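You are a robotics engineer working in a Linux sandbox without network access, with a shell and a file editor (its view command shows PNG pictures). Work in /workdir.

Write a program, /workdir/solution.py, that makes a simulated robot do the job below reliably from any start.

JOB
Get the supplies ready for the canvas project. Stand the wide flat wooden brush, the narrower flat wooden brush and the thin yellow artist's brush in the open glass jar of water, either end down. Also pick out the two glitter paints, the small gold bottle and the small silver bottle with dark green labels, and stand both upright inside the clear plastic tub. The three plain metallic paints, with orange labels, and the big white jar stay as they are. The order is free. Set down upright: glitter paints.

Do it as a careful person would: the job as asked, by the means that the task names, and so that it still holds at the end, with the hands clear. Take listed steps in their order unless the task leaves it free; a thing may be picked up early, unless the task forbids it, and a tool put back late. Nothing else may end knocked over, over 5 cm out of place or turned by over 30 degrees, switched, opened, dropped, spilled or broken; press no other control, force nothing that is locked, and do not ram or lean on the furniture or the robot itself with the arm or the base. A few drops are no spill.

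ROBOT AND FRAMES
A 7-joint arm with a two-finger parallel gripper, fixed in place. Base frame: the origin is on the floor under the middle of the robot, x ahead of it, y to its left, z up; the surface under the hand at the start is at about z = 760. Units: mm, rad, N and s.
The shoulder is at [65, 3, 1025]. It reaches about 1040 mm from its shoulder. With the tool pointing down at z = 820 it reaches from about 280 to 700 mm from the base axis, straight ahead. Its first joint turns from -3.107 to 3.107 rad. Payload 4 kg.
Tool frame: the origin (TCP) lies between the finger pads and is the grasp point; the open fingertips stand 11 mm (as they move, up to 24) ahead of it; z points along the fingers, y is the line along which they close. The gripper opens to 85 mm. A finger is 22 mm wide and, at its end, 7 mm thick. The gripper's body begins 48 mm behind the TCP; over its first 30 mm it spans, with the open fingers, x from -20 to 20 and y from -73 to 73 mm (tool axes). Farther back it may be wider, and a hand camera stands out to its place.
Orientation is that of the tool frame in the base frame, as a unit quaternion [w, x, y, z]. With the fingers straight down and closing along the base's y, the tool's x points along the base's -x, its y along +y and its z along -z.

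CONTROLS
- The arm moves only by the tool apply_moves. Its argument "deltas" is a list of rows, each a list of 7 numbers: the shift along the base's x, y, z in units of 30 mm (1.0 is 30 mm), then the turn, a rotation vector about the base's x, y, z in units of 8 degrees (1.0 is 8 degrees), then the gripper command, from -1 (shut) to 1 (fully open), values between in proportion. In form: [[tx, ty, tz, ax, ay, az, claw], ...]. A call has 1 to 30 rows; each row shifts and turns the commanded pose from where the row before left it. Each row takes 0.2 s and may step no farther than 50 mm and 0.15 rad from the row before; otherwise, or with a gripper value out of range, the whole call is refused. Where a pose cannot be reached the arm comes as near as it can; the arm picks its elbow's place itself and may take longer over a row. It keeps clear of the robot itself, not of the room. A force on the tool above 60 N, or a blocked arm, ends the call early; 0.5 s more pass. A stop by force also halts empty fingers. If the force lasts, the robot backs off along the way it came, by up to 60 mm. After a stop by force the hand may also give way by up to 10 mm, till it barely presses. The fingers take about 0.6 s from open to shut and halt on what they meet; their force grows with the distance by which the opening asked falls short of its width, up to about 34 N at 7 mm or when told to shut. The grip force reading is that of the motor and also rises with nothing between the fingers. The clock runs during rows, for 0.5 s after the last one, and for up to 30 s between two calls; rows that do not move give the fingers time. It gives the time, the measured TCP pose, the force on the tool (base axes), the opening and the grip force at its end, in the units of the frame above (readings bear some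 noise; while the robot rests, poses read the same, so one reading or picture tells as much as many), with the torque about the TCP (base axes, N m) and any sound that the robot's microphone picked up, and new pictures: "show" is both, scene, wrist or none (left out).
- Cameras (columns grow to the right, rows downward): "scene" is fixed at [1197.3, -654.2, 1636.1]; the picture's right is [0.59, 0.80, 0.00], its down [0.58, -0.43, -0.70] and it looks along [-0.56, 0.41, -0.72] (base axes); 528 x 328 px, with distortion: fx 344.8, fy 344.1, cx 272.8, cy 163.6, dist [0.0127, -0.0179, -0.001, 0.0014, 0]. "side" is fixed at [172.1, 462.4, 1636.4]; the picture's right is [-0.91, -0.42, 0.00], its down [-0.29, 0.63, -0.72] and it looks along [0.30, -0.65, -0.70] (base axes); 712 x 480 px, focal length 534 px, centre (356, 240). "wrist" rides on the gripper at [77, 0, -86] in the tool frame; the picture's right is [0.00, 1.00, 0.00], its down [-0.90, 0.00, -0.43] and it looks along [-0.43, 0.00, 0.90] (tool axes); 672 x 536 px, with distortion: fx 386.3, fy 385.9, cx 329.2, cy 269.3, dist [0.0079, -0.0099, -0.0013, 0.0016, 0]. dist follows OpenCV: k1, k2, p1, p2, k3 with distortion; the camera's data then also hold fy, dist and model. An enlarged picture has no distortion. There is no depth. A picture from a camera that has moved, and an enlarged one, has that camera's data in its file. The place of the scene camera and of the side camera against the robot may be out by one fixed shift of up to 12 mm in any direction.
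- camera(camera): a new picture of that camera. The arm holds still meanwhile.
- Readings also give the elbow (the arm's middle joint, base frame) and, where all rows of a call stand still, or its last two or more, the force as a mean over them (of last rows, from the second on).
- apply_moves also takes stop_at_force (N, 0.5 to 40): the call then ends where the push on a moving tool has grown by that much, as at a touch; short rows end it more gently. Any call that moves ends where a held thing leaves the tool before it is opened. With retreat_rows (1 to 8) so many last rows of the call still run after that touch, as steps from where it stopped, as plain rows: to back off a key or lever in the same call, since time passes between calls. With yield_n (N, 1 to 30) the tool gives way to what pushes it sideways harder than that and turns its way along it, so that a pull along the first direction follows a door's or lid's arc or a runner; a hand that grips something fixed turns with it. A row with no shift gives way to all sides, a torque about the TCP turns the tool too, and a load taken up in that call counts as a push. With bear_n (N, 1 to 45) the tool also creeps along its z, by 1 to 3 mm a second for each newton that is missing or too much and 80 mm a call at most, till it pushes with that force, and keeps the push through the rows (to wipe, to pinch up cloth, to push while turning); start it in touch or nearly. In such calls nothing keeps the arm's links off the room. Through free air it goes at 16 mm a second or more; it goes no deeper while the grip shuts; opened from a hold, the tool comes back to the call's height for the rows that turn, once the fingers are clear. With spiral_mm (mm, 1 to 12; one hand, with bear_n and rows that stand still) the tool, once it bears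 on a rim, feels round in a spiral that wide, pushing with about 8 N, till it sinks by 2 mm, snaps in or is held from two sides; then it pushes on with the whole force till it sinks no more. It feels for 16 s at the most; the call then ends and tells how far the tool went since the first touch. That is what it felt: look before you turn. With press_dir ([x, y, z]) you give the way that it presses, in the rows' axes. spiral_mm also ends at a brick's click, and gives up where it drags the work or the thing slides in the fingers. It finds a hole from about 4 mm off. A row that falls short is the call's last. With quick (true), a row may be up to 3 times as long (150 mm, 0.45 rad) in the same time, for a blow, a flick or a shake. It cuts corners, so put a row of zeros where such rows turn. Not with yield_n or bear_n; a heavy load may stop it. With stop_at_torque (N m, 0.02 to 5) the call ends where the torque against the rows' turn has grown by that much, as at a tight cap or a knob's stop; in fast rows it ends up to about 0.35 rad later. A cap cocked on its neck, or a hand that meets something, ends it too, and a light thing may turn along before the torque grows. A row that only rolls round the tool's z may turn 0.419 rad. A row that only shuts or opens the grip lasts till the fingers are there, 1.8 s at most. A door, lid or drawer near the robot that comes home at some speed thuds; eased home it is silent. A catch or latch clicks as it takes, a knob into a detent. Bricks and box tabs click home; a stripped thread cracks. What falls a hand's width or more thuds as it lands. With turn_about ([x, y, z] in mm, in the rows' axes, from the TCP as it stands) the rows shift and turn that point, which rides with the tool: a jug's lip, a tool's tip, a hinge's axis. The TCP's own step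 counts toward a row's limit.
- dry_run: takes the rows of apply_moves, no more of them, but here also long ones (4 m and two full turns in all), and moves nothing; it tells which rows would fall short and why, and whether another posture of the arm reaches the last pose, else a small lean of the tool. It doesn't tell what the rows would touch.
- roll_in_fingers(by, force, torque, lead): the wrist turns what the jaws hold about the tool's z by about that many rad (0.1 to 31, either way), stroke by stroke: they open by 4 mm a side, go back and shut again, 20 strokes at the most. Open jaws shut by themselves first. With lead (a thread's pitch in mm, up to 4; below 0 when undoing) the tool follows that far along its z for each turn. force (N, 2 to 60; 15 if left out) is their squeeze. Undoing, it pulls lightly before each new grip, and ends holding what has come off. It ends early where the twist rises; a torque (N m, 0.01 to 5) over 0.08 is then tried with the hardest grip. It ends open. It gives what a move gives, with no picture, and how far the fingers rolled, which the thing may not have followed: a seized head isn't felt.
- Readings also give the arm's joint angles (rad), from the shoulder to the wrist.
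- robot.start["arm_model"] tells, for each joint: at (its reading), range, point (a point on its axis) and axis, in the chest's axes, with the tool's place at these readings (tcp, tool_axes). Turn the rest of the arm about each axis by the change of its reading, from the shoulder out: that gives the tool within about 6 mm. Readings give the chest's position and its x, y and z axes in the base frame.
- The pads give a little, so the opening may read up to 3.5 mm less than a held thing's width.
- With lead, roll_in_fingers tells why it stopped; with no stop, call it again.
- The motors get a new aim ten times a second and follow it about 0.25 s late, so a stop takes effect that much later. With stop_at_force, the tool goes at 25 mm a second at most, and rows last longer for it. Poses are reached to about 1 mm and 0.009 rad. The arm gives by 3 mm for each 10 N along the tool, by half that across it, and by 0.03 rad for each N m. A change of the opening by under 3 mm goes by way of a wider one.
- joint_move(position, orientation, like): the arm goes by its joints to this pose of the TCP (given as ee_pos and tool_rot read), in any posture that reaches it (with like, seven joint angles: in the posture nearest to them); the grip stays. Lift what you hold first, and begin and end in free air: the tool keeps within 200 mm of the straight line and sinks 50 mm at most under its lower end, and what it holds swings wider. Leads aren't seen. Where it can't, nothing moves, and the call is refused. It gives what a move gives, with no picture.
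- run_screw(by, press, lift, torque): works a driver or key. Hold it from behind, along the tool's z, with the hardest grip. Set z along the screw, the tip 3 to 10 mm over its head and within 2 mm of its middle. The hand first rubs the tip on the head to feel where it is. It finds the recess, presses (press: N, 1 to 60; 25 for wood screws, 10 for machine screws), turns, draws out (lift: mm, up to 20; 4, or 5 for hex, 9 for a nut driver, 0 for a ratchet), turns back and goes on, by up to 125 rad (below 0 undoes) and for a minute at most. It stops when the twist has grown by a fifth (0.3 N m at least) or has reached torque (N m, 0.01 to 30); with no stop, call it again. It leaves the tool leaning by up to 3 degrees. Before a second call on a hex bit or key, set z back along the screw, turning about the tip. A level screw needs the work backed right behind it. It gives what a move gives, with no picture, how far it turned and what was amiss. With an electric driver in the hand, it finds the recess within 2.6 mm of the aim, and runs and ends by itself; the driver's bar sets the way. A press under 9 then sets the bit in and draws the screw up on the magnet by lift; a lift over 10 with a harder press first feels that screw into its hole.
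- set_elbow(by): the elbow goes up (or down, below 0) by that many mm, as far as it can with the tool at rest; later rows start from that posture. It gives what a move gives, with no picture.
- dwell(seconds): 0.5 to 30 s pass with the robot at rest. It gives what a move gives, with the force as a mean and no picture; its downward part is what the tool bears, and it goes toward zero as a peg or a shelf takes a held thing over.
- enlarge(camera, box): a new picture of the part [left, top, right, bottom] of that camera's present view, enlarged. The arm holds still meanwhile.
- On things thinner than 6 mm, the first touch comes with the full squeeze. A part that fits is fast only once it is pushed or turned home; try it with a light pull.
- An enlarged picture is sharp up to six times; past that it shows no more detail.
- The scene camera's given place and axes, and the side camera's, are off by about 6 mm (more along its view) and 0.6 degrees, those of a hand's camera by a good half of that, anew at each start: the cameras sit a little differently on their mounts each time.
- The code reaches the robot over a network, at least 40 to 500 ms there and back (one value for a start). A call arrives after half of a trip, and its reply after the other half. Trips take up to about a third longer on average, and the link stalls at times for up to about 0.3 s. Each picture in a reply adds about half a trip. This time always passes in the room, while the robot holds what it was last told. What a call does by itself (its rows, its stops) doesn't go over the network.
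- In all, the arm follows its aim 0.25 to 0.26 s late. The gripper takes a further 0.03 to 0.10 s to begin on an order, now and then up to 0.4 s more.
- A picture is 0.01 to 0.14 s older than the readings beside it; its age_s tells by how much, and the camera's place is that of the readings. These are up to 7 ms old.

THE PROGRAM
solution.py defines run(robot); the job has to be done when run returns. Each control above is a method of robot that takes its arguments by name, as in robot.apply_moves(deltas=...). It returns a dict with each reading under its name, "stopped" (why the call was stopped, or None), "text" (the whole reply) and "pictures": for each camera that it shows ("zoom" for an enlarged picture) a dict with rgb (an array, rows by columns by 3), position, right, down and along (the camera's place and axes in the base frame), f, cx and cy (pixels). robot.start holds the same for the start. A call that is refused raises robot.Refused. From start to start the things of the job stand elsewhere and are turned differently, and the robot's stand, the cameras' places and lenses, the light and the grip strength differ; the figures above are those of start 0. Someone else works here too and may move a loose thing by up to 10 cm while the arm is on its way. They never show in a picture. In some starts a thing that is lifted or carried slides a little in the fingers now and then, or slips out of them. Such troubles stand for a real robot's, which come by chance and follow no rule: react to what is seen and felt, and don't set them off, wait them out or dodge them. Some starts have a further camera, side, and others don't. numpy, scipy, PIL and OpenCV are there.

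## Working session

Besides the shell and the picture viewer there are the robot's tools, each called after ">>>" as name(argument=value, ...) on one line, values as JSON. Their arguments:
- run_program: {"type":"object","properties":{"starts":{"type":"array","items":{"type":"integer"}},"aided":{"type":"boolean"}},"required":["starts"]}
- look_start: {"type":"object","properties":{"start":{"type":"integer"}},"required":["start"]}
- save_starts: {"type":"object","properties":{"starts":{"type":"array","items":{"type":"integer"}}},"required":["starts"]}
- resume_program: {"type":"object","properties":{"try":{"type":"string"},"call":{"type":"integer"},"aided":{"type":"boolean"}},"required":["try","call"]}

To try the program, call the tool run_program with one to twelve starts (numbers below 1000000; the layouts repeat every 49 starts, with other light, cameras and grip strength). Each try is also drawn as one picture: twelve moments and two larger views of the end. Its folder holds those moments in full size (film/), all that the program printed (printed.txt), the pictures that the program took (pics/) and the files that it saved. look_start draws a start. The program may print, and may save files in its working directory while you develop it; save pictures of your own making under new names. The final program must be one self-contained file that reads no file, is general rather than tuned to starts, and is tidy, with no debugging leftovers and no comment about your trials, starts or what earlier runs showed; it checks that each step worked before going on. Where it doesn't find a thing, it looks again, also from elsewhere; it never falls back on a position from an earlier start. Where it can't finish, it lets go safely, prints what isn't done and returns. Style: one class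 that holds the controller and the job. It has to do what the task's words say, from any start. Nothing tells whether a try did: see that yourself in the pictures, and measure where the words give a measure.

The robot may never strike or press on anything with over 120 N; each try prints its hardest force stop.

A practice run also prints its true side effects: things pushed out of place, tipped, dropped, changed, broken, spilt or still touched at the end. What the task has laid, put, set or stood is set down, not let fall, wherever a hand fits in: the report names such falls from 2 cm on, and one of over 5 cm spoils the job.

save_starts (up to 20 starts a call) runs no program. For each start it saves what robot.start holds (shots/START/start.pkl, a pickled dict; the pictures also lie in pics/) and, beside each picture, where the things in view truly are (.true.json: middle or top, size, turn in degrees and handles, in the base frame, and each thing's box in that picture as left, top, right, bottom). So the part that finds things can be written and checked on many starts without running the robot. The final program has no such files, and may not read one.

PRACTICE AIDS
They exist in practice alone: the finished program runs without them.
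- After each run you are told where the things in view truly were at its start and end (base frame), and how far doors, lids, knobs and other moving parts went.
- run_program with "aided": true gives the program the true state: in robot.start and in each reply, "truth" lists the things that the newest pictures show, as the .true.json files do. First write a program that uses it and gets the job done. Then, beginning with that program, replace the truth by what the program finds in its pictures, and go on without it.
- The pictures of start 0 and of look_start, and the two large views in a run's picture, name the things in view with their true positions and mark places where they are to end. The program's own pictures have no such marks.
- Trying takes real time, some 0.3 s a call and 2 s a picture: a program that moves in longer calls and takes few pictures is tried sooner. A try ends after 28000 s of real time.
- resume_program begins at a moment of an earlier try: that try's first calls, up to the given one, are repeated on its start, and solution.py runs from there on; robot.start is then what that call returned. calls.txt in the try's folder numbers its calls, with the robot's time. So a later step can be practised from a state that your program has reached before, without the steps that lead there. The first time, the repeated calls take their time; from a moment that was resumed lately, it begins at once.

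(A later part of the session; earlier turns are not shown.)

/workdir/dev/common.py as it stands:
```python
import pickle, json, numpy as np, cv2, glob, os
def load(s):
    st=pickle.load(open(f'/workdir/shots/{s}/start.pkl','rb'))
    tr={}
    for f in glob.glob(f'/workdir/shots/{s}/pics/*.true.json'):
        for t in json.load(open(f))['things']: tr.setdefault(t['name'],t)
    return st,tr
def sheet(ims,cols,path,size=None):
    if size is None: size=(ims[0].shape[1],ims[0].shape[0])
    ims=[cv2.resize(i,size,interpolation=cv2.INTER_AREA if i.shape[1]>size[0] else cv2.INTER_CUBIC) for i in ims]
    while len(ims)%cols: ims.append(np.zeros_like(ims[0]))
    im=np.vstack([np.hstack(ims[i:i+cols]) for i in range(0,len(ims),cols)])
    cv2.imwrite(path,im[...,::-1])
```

View /workdir/dev/a.png

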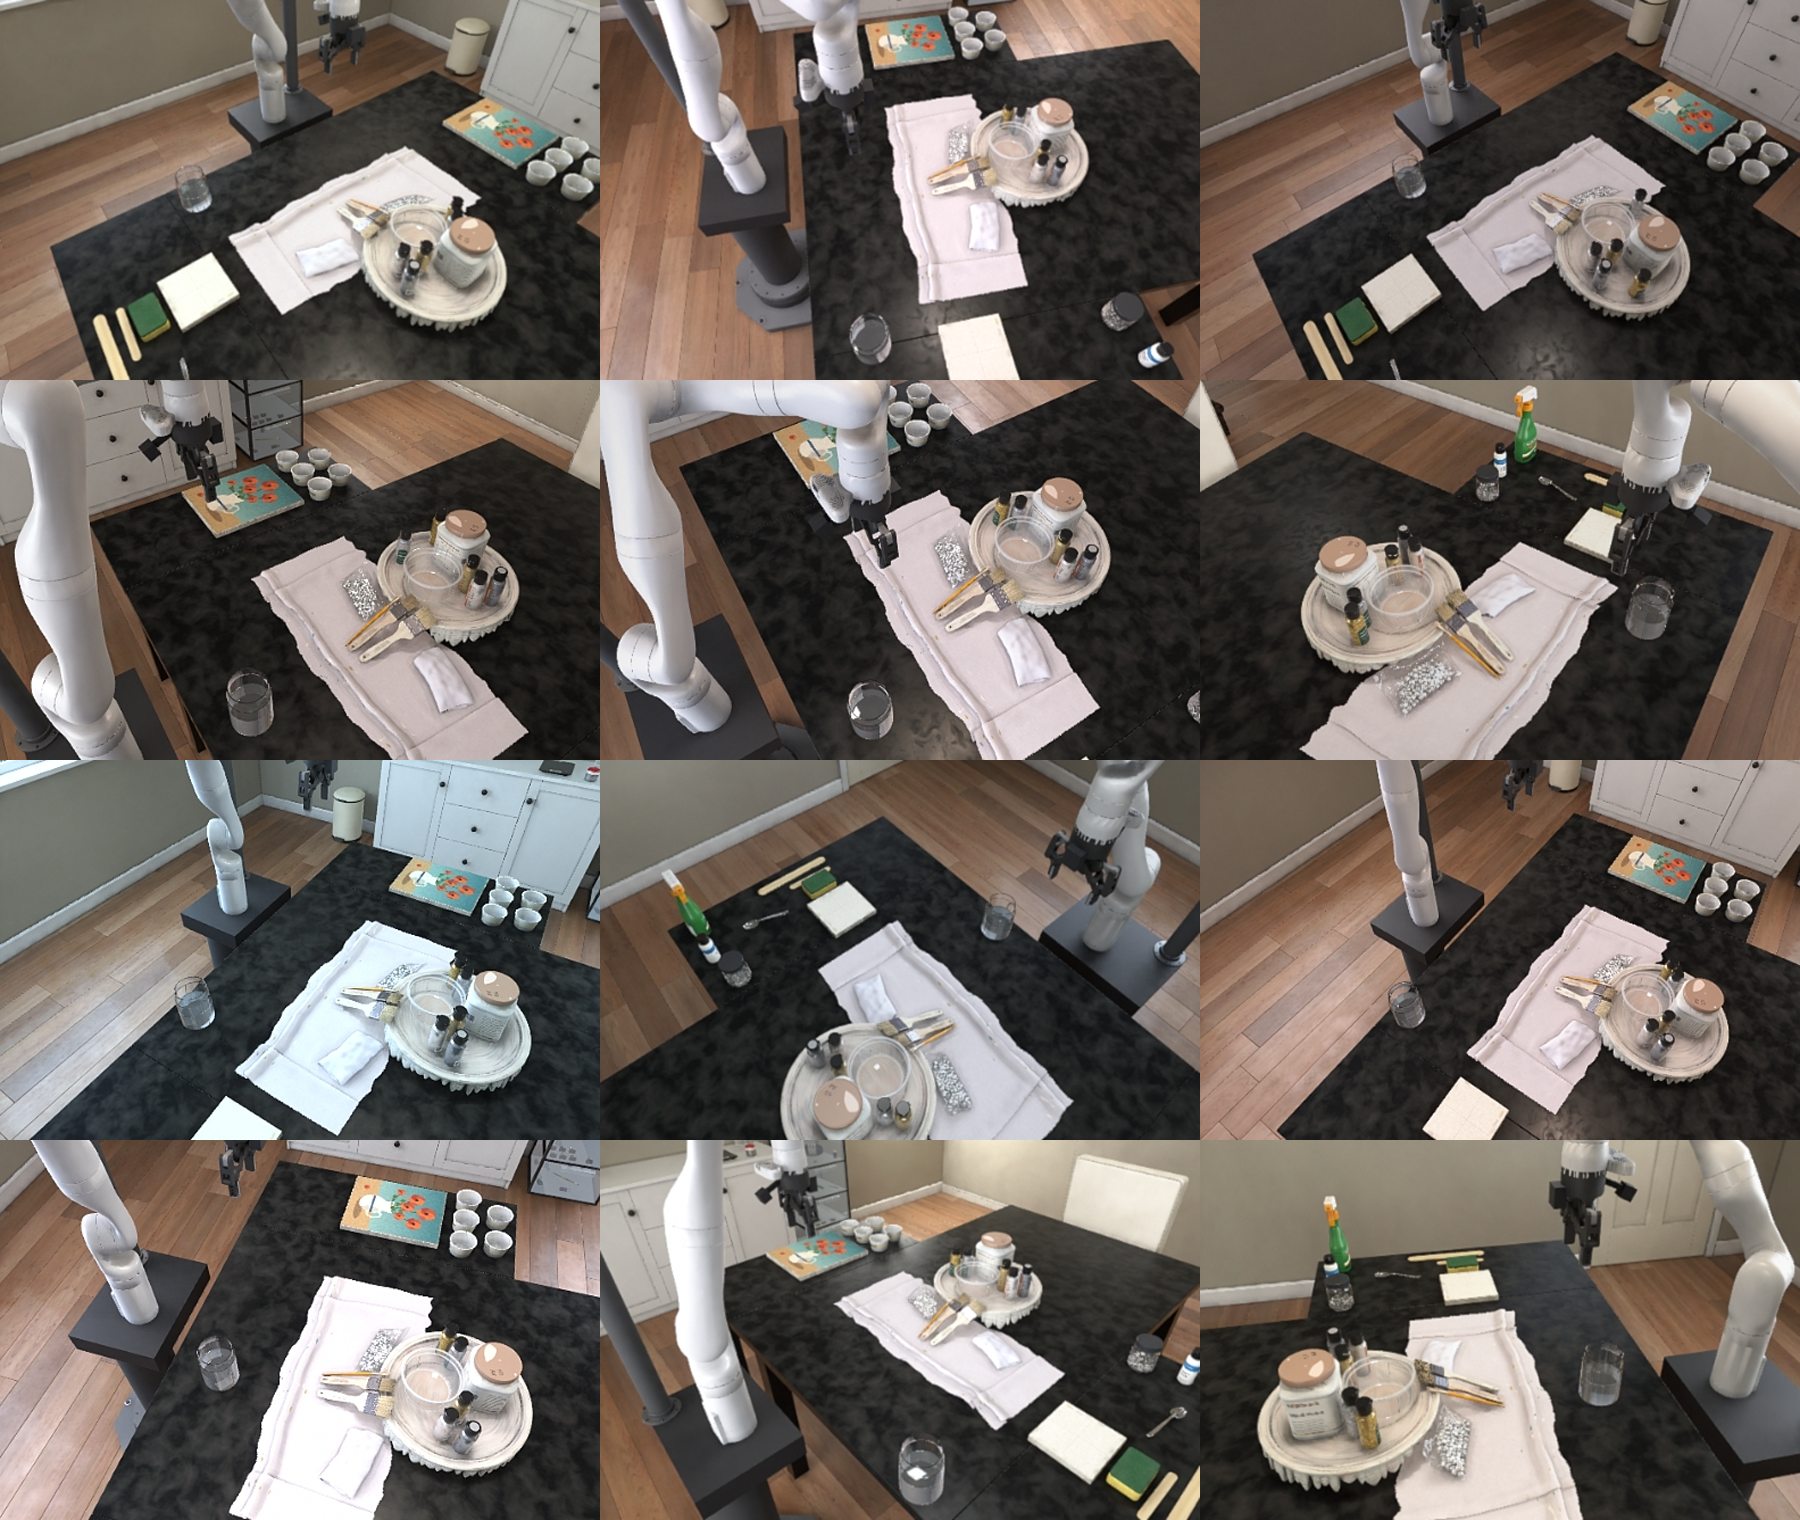

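View /workdir/dev/b.png

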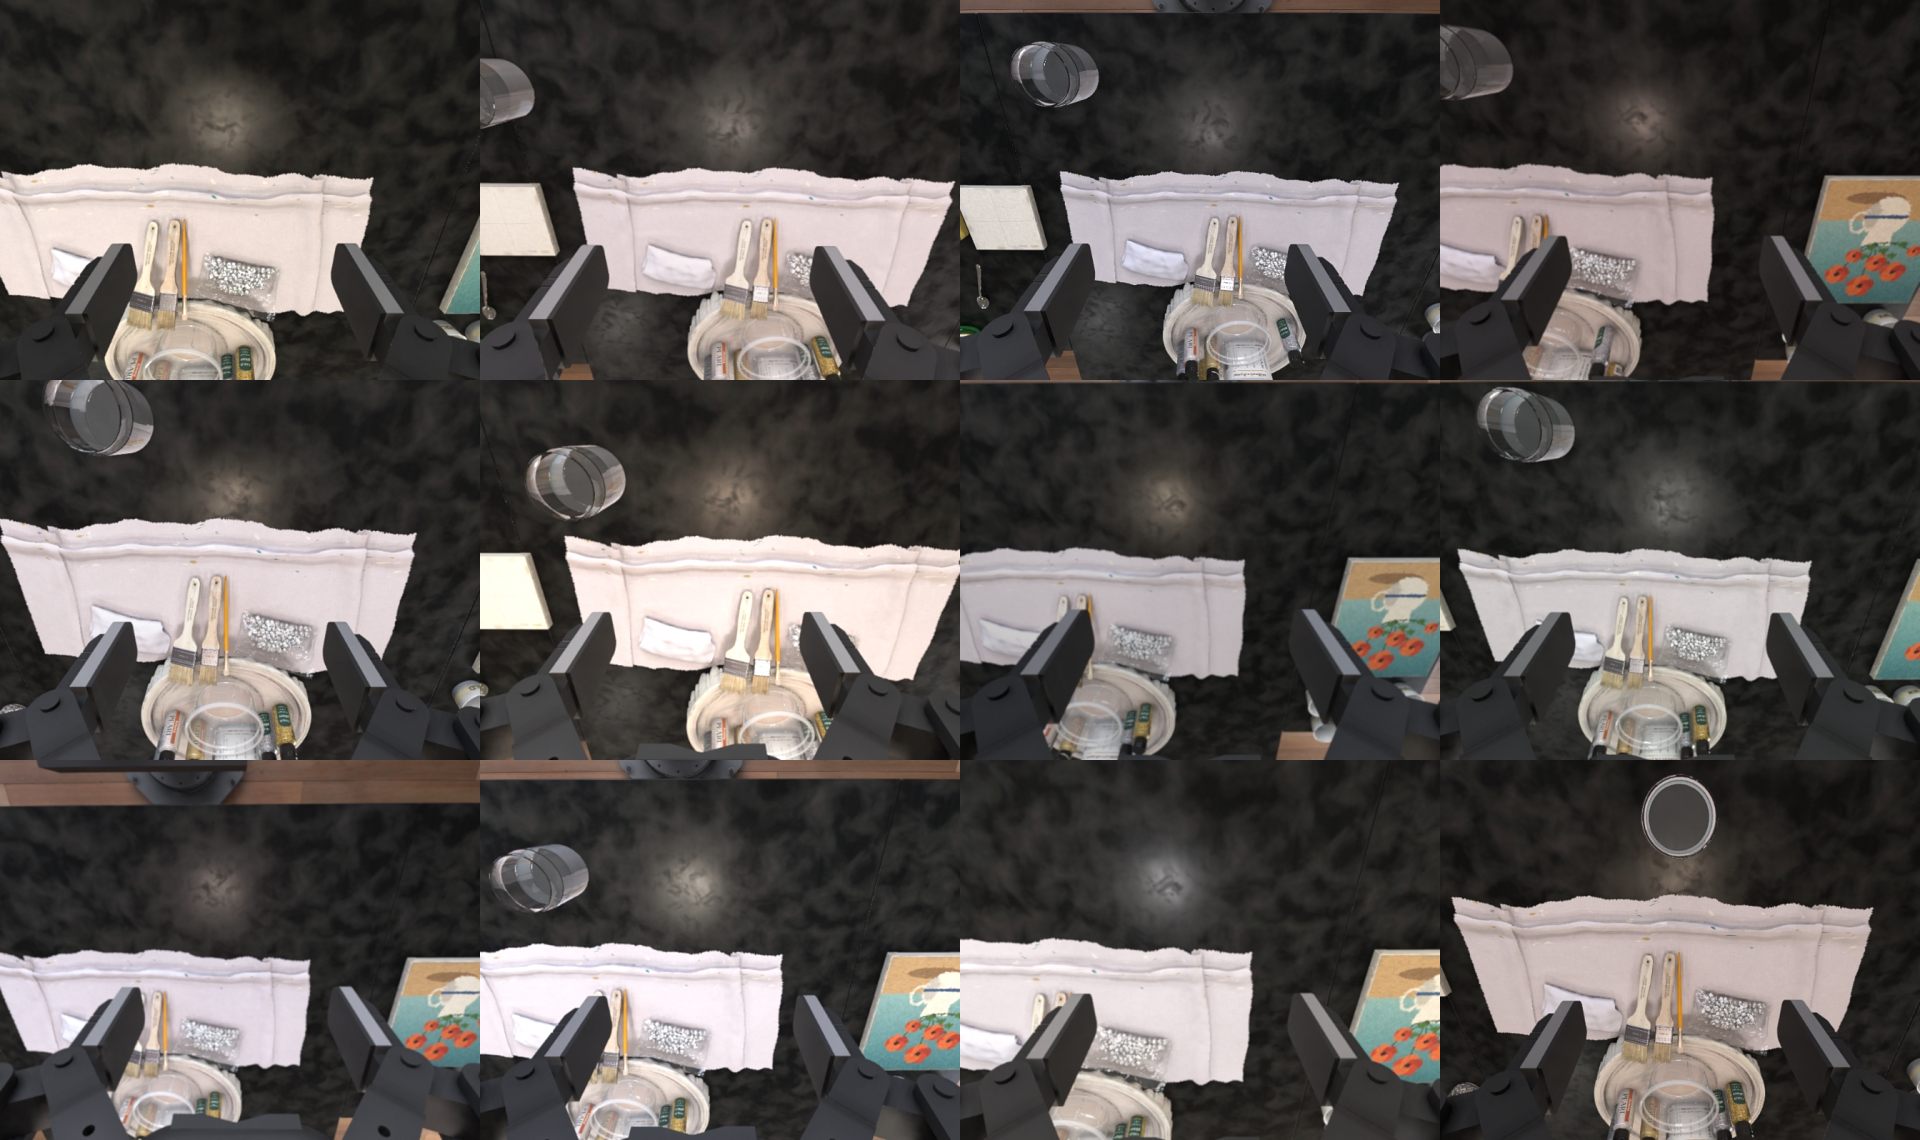

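```bash
cd /workdir; cat > dev/base.py <<'E'
import numpy as np, cv2, pickle
from scipy.spatial.transform import Rotation as Rot
def unit(v): v=np.asarray(v,float); return v/np.linalg.norm(v)
def frame(az,pitch,roll=0.0):
    z=np.array([np.cos(az)*np.cos(pitch),np.sin(az)*np.cos(pitch),-np.sin(pitch)])
    x=np.array([np.cos(az)*np.sin(pitch),np.sin(az)*np.sin(pitch),np.cos(pitch)])
    return np.column_stack([x,np.cross(z,x),z])@Rot.from_rotvec([0,0,roll]).as_matrix()
def quat(R):
    q=Rot.from_matrix(R).as_quat(); return [q[3],q[0],q[1],q[2]]
def mat(q): return Rot.from_quat([q[1],q[2],q[3],q[0]]).as_matrix()
CAM=np.array([77.,0,-86])
class B:
    def __init__(s,robot):
        s.r=robot; s.take(robot.start); s.claw=1.0; s.n=0
    def take(s,r):
        s.last=r; s.p=np.array(r['ee_pos'],float); s.R=mat(r['tool_rot']); return r
    def jm(s,p,R,like=None):
        kw={} if like is None else {'like':list(map(float,like))}
        r=s.take(s.r.joint_move(position=list(map(float,p)),orientation=list(map(float,quat(R))),**kw)); s.rep('jm',p); return r
    def rep(s,tag,p):
        r=s.last; print(tag,np.round(p,1),'->',r['ee_pos'],'q',r['joint angles'],'w',r['width'],'g',r['grip_force'],'F',r['wrist_force'],'M',r['moment'],'t',r['clock'],r['stopped'])
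    def go(s,p,R=None,step=40,turn=0.12,hold=0,**kw):
        p=np.asarray(p,float); R=s.R if R is None else R
        d=p-s.p; w=Rot.from_matrix(R@s.R.T).as_rotvec()
        n=int(max(1,np.ceil(np.linalg.norm(d)/step),np.ceil(np.linalg.norm(w)/turn)))
        rows=[list(d/n/30)+list(w/n/np.radians(8))+[s.claw]]*n+[[0]*6+[s.claw]]*hold
        for i in range(0,len(rows),30):
            r=s.take(s.r.apply_moves(deltas=rows[i:i+30],**kw))
            if r['stopped']: break
        s.rep('go',p); return r
    def grip(s,w,n=3):
        s.claw=float(np.clip(w/42.5-1,-1,1)); r=s.take(s.r.apply_moves(deltas=[[0]*6+[s.claw]]*n)); s.rep('grip',[w]); return r
    def pic(s,cam='wrist',box=None):
        if box is None: return s.r.camera(camera=cam)['pictures'][cam]
        return s.r.enlarge(camera=cam,box=[int(b) for b in box])['pictures']['zoom']
def proj(c,P):
    d=np.asarray(P,float)-c['position']; z=d@c['along']
    return np.stack([c['cx']+c['f']*(d@c['right'])/z,c['cy']+c.get('fy',c['f'])*(d@c['down'])/z],-1)
def boxat(c,P,half):
    u=proj(c,P); h=half*c['f']/((np.asarray(P)-c['position'])@c['along']); return [u[0]-h,u[1]-h*.75,u[0]+h,u[1]+h*.75]
E
cat dev/base.py > solution.py; cat >> solution.py <<'E'
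def run(robot):
    b=B(robot); T={t['name']:t for t in robot.start['truth']}
    st=np.array(T['round display stand']['centre']); jar=np.array(T['rinsing jar']['centre'])
    R=frame(0,np.radians(64.6))
    b.jm(np.array([690,st[1]-20,1060])-R@CAM,R,[0,0.3,0,1.3,0,1.3,0])
    r=robot.camera(camera='wrist'); print(r.keys()); print(r['text'])
    c=r['pictures']['wrist']
    z=b.pic('wrist',boxat(c,[690,st[1]-30,805],120)); print({k:v for k,v in z.items() if k!='rgb'},z['rgb'].shape, boxat(c,[690,st[1]-30,805],120))
    R=frame(0,np.radians(55))
    b.go(np.array([860,st[1],1130])-R@CAM,R)
    c=b.pic()
    R=frame(0,np.radians(25))
    b.go(np.array([680,st[1],1080])-R@CAM,R)
    c=b.pic()
    b.pic('wrist',boxat(c,[890,st[1],860],190))
    R=frame(np.arctan2(jar[1],jar[0]),np.radians(64.6))
    b.go(np.array([jar[0],jar[1],1090])-R@CAM,R)
    c=b.pic()
    b.pic('wrist',boxat(c,jar,90))
    for cam in ['scene','side']:
        c=robot.start['pictures'][cam]
        b.pic(cam,boxat(c,jar,120))
        b.pic(cam,boxat(c,[700,st[1]-30,805],140))
        b.pic(cam,boxat(c,[890,st[1],860],190))
    b.grip(0); b.pic(); b.grip(30); b.pic()
E
```

```text
(no output)
```

>>> run_program(starts=[0], aided=true)

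```text
start 0: the program ran to its end; ended at 23 s after 21 calls; force stops 0; side effects: none; picture: runs/004_start0/film.png
truly, at the start (base frame, mm): wide chip brush middle [686.0, -132.0, 803.0], turned -10.0 degrees; rinsing jar middle [318.0, -446.0, 817.0], turned -110.0 degrees; round display stand middle [904.0, -66.0, 794.0], turned -90.0 degrees; narrow chip brush middle [682.0, -88.0, 806.0], turned -6.0 degrees; yellow artist brush middle [675.0, -64.0, 802.0], turned 0.0 degrees; gold glitter paint bottle middle [865.0, 43.0, 867.0], turned -93.0 degrees; clear mixing tub middle [843.0, -67.0, 854.0], turned -90.0 degrees; silver glitter paint bottle middle [889.0, 12.0, 867.0], turned -76.0 degrees; drop cloth middle [643.0, -90.0, 763.0]; zip bag middle [723.0, 32.0, 789.0]
truly, at the end (base frame, mm): wide chip brush middle [686.0, -132.0, 803.0], turned -10.0 degrees; rinsing jar middle [318.0, -446.0, 817.0], turned -110.0 degrees; round display stand middle [904.0, -66.0, 794.0], turned -90.0 degrees; narrow chip brush middle [682.0, -88.0, 806.0], turned -6.0 degrees; yellow artist brush middle [675.0, -64.0, 802.0], turned 0.0 degrees; gold glitter paint bottle middle [865.0, 43.0, 867.0], turned -93.0 degrees; clear mixing tub middle [843.0, -67.0, 854.0], turned -90.0 degrees; silver glitter paint bottle middle [889.0, 12.0, 867.0], turned -76.0 degrees; small white canvas middle [600.0, -575.0, 768.0], turned -90.0 degrees
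truly, parts that move: pearl paint flip lid turns from 0 (shut) to 150 (open) degrees: -0 at the start, -0 to -0 on the way, -0 at the end; gold glitter paint flip lid turns from 0 (shut) to 150 (open) degrees: -0 at the start, -0 to -0 on the way, -0 at the end; silver glitter paint flip lid turns from 0 (shut) to 150 (open) degrees: -0 at the start, -0 to -0 on the way, -0 at the end; gold paint flip lid turns from 0 (shut) to 150 (open) degrees: -0 at the start, -0 to -0 on the way, -0 at the end
jm [657.3 -86.  949.3] -> [657.3, -86.8, 948.7] q [0.084, 0.524, 0.415, 1.623, -0.518, 0.653, 0.595] w 85.1 g 0.0 F [0.0, 0.6, 0.4] M [0.0, -0.02, 0.02] t 6.1 None
dict_keys(['stopped', 'text', 'taken', 'truth', 'pictures'])
taken
{'position': array([ 690.9,  -86.5, 1059.6]), 'right': array([ 0.0027, -1.    , -0.0016]), 'down': array([-1.    , -0.0028,  0.0024]), 'along': array([-0.0024,  0.0016, -1.    ]), 'f': 711.8, 'cx': 310.5, 'cy': 267.8, 'age_s': 0.029} (538, 672, 3) [np.float64(161.67431346201826), np.float64(133.0264079934028), np.float64(526.1286473481339), np.float64(406.36715840798956)]
go [ 846.3  -66.  1015.4] -> [846.2, -70.5, 1015.9] q [0.056, 0.82, 0.429, 0.92, -0.518, 0.881, 0.367] w 85.1 g 0.1 F [0.8, 0.0, 0.5] M [-0.02, 0.02, -0.01] t 8.6 None
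go [725.4 -66.  973.9] -> [724.9, -62.6, 972.4] q [-0.742, 0.792, -0.866, 2.016, -0.307, -0.658, 0.796] w 85.1 g 0.1 F [0.7, -0.3, 0.3] M [-0.01, -0.01, -0.05] t 12.0 None
go [ 299.  -419.4  979.3] -> [297.1, -417.1, 980.2] q [-0.963, 0.208, 0.157, 1.962, -0.187, 0.543, 0.295] w 85.1 g 0.0 F [0.9, 0.5, 0.7] M [0.0, 0.01, -0.02] t 16.3 None
grip [0] -> [298.0, -417.2, 980.1] q [-0.96, 0.208, 0.157, 1.962, -0.183, 0.541, 0.29] w 0.0 g 26.6 F [-0.8, -0.6, 0.0] M [-0.01, 0.04, 0.0] t 20.8 None
grip [30] -> [298.0, -417.2, 980.1] q [-0.96, 0.208, 0.157, 1.962, -0.183, 0.541, 0.291] w 30.1 g 0.0 F [-0.2, 0.6, 0.3] M [-0.01, 0.0, 0.01] t 22.6 None
```

```bash
cd /workdir; ls runs/004_start0 runs/004_start0/pics; cat runs/004_start0/calls.txt | cut -c1-200
```

```text
runs/004_start0:
calls.txt
film
film.png
pics
printed.txt
solution.py

runs/004_start0/pics:
000_scene.json
000_scene.png
000_side.json
000_side.png
000_wrist.json
000_wrist.png
003_wrist.json
003_wrist.png
004_zoom.json
004_zoom.png
006_wrist.json
006_wrist.png
009_wrist.json
009_wrist.png
010_zoom.json
010_zoom.png
012_wrist.json
012_wrist.png
013_zoom.json
013_zoom.png
014_zoom.json
014_zoom.png
016_zoom.json
016_zoom.png
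017_zoom.json
017_zoom.png
018_zoom.json
018_zoom.png
019_zoom.json
019_zoom.png
020_zoom.json
020_zoom.png
022_wrist.json
022_wrist.png
025_wrist.json
025_wrist.png
1 6.1 s joint_move
2 6.3 s camera
3 6.6 s enlarge
4 8.6 s apply_moves
5 8.8 s camera
6 12.0 s apply_moves
7 12.2 s camera
8 12.5 s enlarge
9 16.3 s apply_moves
10 16.6 s camera
11 16.9 s enlarge
12 17.2 s enlarge
13 17.5 s enlarge
14 17.8 s enlarge
15 18.1 s enlarge
16 18.4 s enlarge
17 18.8 s enlarge
18 20.8 s apply_moves
19 21.0 s camera
20 22.6 s apply_moves
21 22.8 s camera
```

```bash
cd /workdir/dev; cat > sh.py <<'E'
import sys,glob
from common import *
# usage: sh.py rundir cols w h ids...
d=sys.argv[1]; d=glob.glob(f'/workdir/runs/{d}*')[0]
cols,w,h=map(int,sys.argv[2:5]); ims=[]
for i in sys.argv[5:]:
    f=glob.glob(f'{d}/pics/{int(i):03d}_*.png')[0] if i.isdigit() else glob.glob(f'{d}/{i}')[0]
    im=cv2.imread(f)[...,::-1]; s=min(w/im.shape[1],h/im.shape[0])
    im=cv2.resize(im,None,fx=s,fy=s,interpolation=cv2.INTER_AREA if s<1 else cv2.INTER_CUBIC); o=np.zeros((h,w,3),np.uint8); o[:im.shape[0],:im.shape[1]]=im[:h,:w]
    cv2.putText(o,i[-12:],(4,16),0,0.55,(255,255,0),2); ims.append(o)
sheet(ims,cols,'/workdir/dev/a.png')
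E
python3 sh.py 004 3 672 538 3 4 6 9 10 12 13 22 25
```

```text
(no output)
```

View /workdir/dev/a.png

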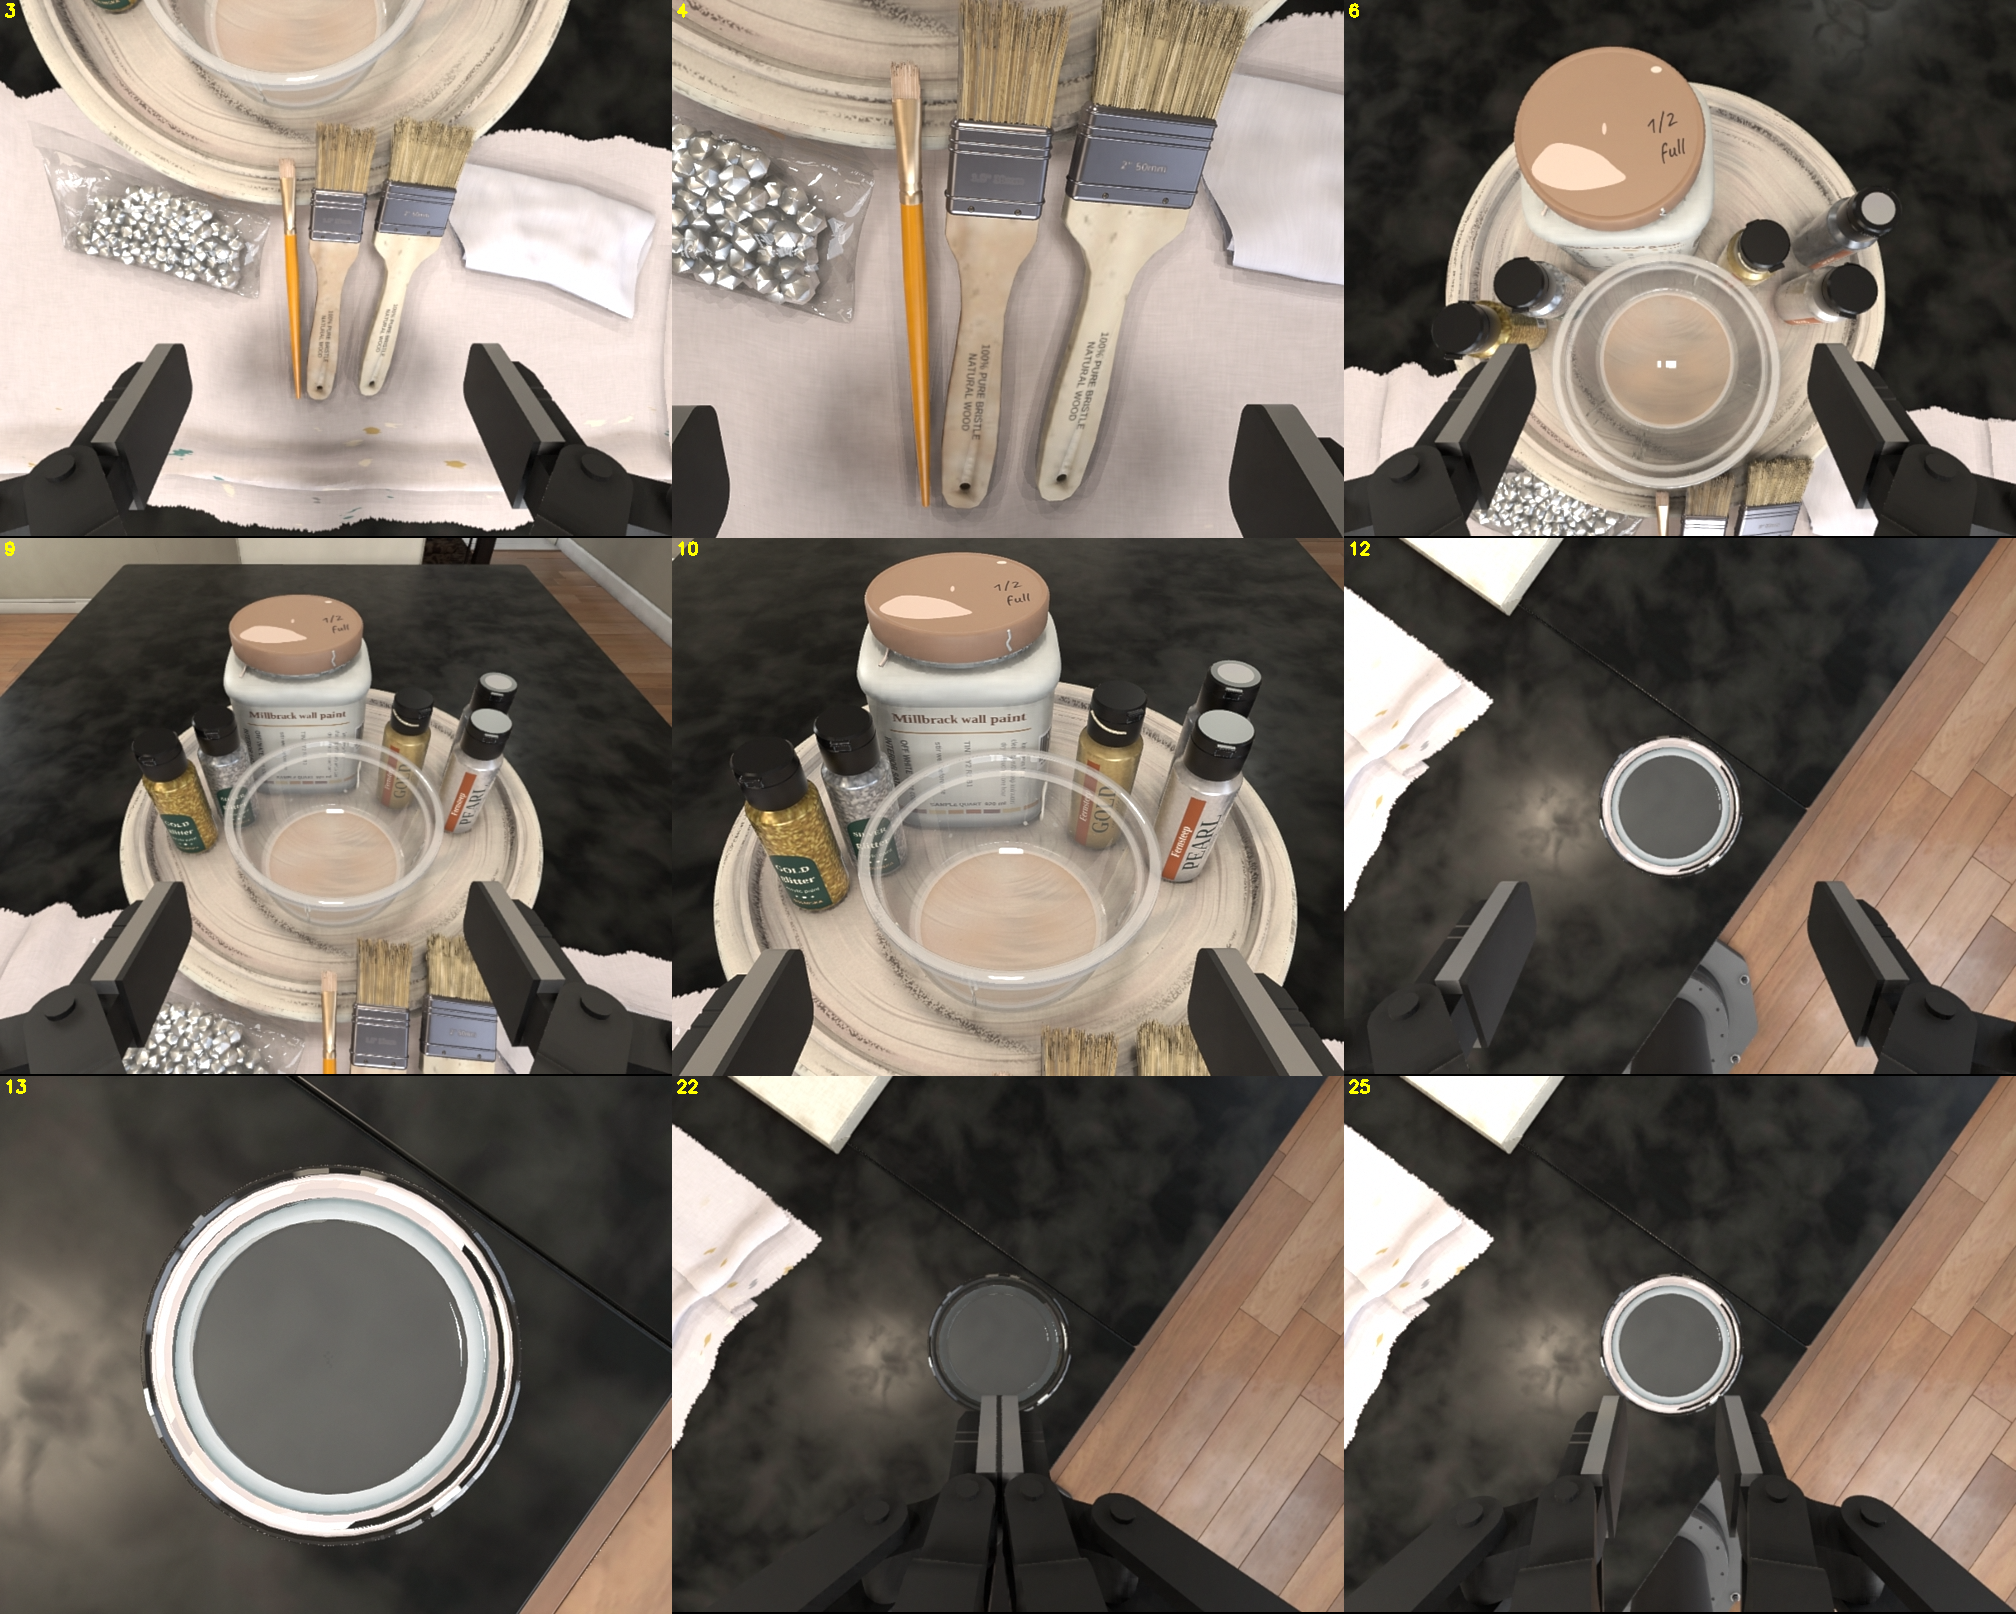

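```bash
cd /workdir/dev; python3 sh.py 004 3 560 420 14 16 17 18 19 20
```

```text
(no output)
```

View /workdir/dev/a.png

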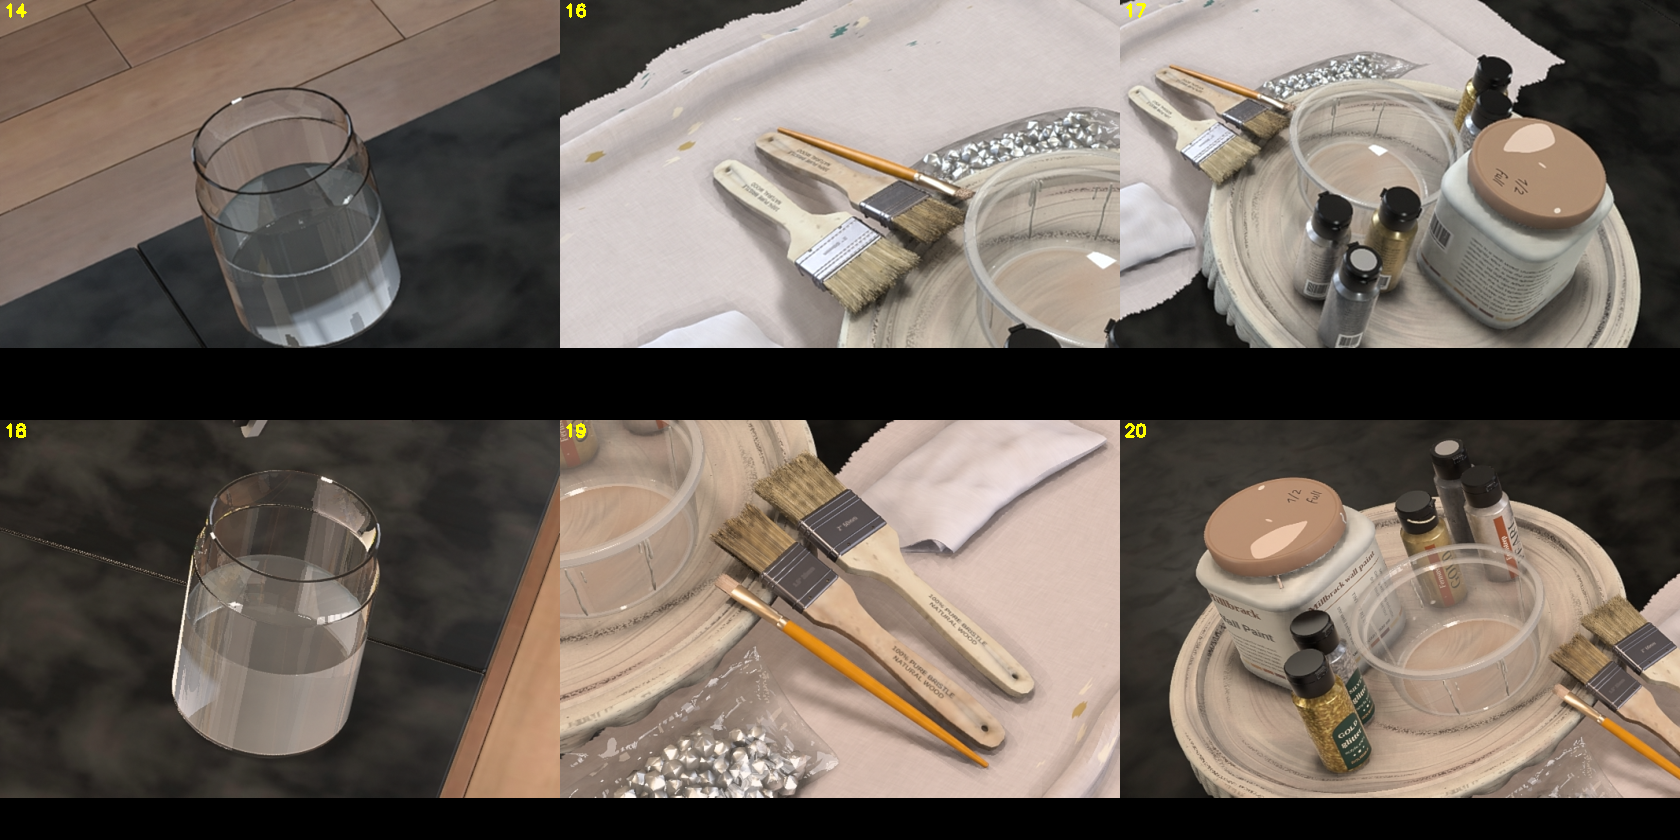

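```bash
cd /workdir/dev; cat >> common.py <<'E'
def pic(run,i):
    d=glob.glob(f'/workdir/runs/{run}*')[0]; f=glob.glob(f'{d}/pics/{int(i):03d}_*.png')[0]
    c=json.load(open(f[:-4]+'.json')); c={k:(np.array(v) if isinstance(v,list) else v) for k,v in c.items()}
    c['rgb']=cv2.imread(f)[...,::-1].copy(); return c
def proj(c,P):
    d=np.asarray(P,float)-c['position']; z=d@c['along']; x=(d@c['right'])/z; y=(d@c['down'])/z
    if 'dist' in c:
        k1,k2,p1,p2,k3=c['dist']; r=x*x+y*y; g=1+k1*r+k2*r*r
        x,y=x*g+2*p1*x*y+p2*(r+2*x*x),y*g+p1*(r+2*y*y)+2*p2*x*y
    return np.stack([c['cx']+c['f']*x,c['cy']+c.get('fy',c['f'])*y],-1)
def rect(c,o,a,b,ra,rb,s):
    A=np.arange(ra[0],ra[1],1/s); B=np.arange(rb[0],rb[1],1/s)
    P=np.asarray(o,float)+A[None,:,None]*np.asarray(a)+B[:,None,None]*np.asarray(b)
    u=proj(c,P).astype(np.float32); im=cv2.remap(c['rgb'],u[...,0],u[...,1],cv2.INTER_CUBIC)
    for v in range(int(np.ceil(ra[0]/10))*10,ra[1],10):
        x=int((v-ra[0])*s); cv2.line(im,(x,0),(x,6),(255,0,0),1); cv2.putText(im,str(v),(x-8,18),0,0.33,(255,0,0),1)
        for w in range(int(np.ceil(rb[0]/10))*10,rb[1],10): cv2.circle(im,(x,int((w-rb[0])*s)),1,(0,0,255),-1)
    for v in range(int(np.ceil(rb[0]/10))*10,rb[1],10):
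        y=int((v-rb[0])*s); cv2.putText(im,str(v),(0,y+3),0,0.33,(255,0,0),1)
    return im
E
python3 -c "
from common import *
c=pic('004',4); ims=[]
for cen,yaw,t in [((686,-132,803),-10,29),((682,-88,806),-6,26),((675,-64,802),0,26)]:
    y,t=np.radians([yaw,t]); a=np.array([np.cos(y)*np.cos(t),np.sin(y)*np.cos(t),np.sin(t)]); b=np.array([np.sin(y),-np.cos(y),0]); n=np.cross(b,a)
    ims.append(rect(c,np.array(cen)+3*n,a,b,(-110,110),(-35,35),4))
A=np.vstack(ims)
c=pic('004',20); ims=[]
def side(c,P,ra,rb,s):
    v=np.array(P)-c['position']; b=np.array([v[1],-v[0],0]); b/=np.linalg.norm(b)
    return rect(c,P,b,[0,0,-1],ra,rb,s)
B=side(c,(865,43,821),(-35,35),(-120,20),6)
C=side(pic('004',18),(318,-446,760),(-70,70),(-170,40),4)
cv2.imwrite('a.png',np.hstack([A,B,C])[...,::-1])
"
```

```text
(no output)
```

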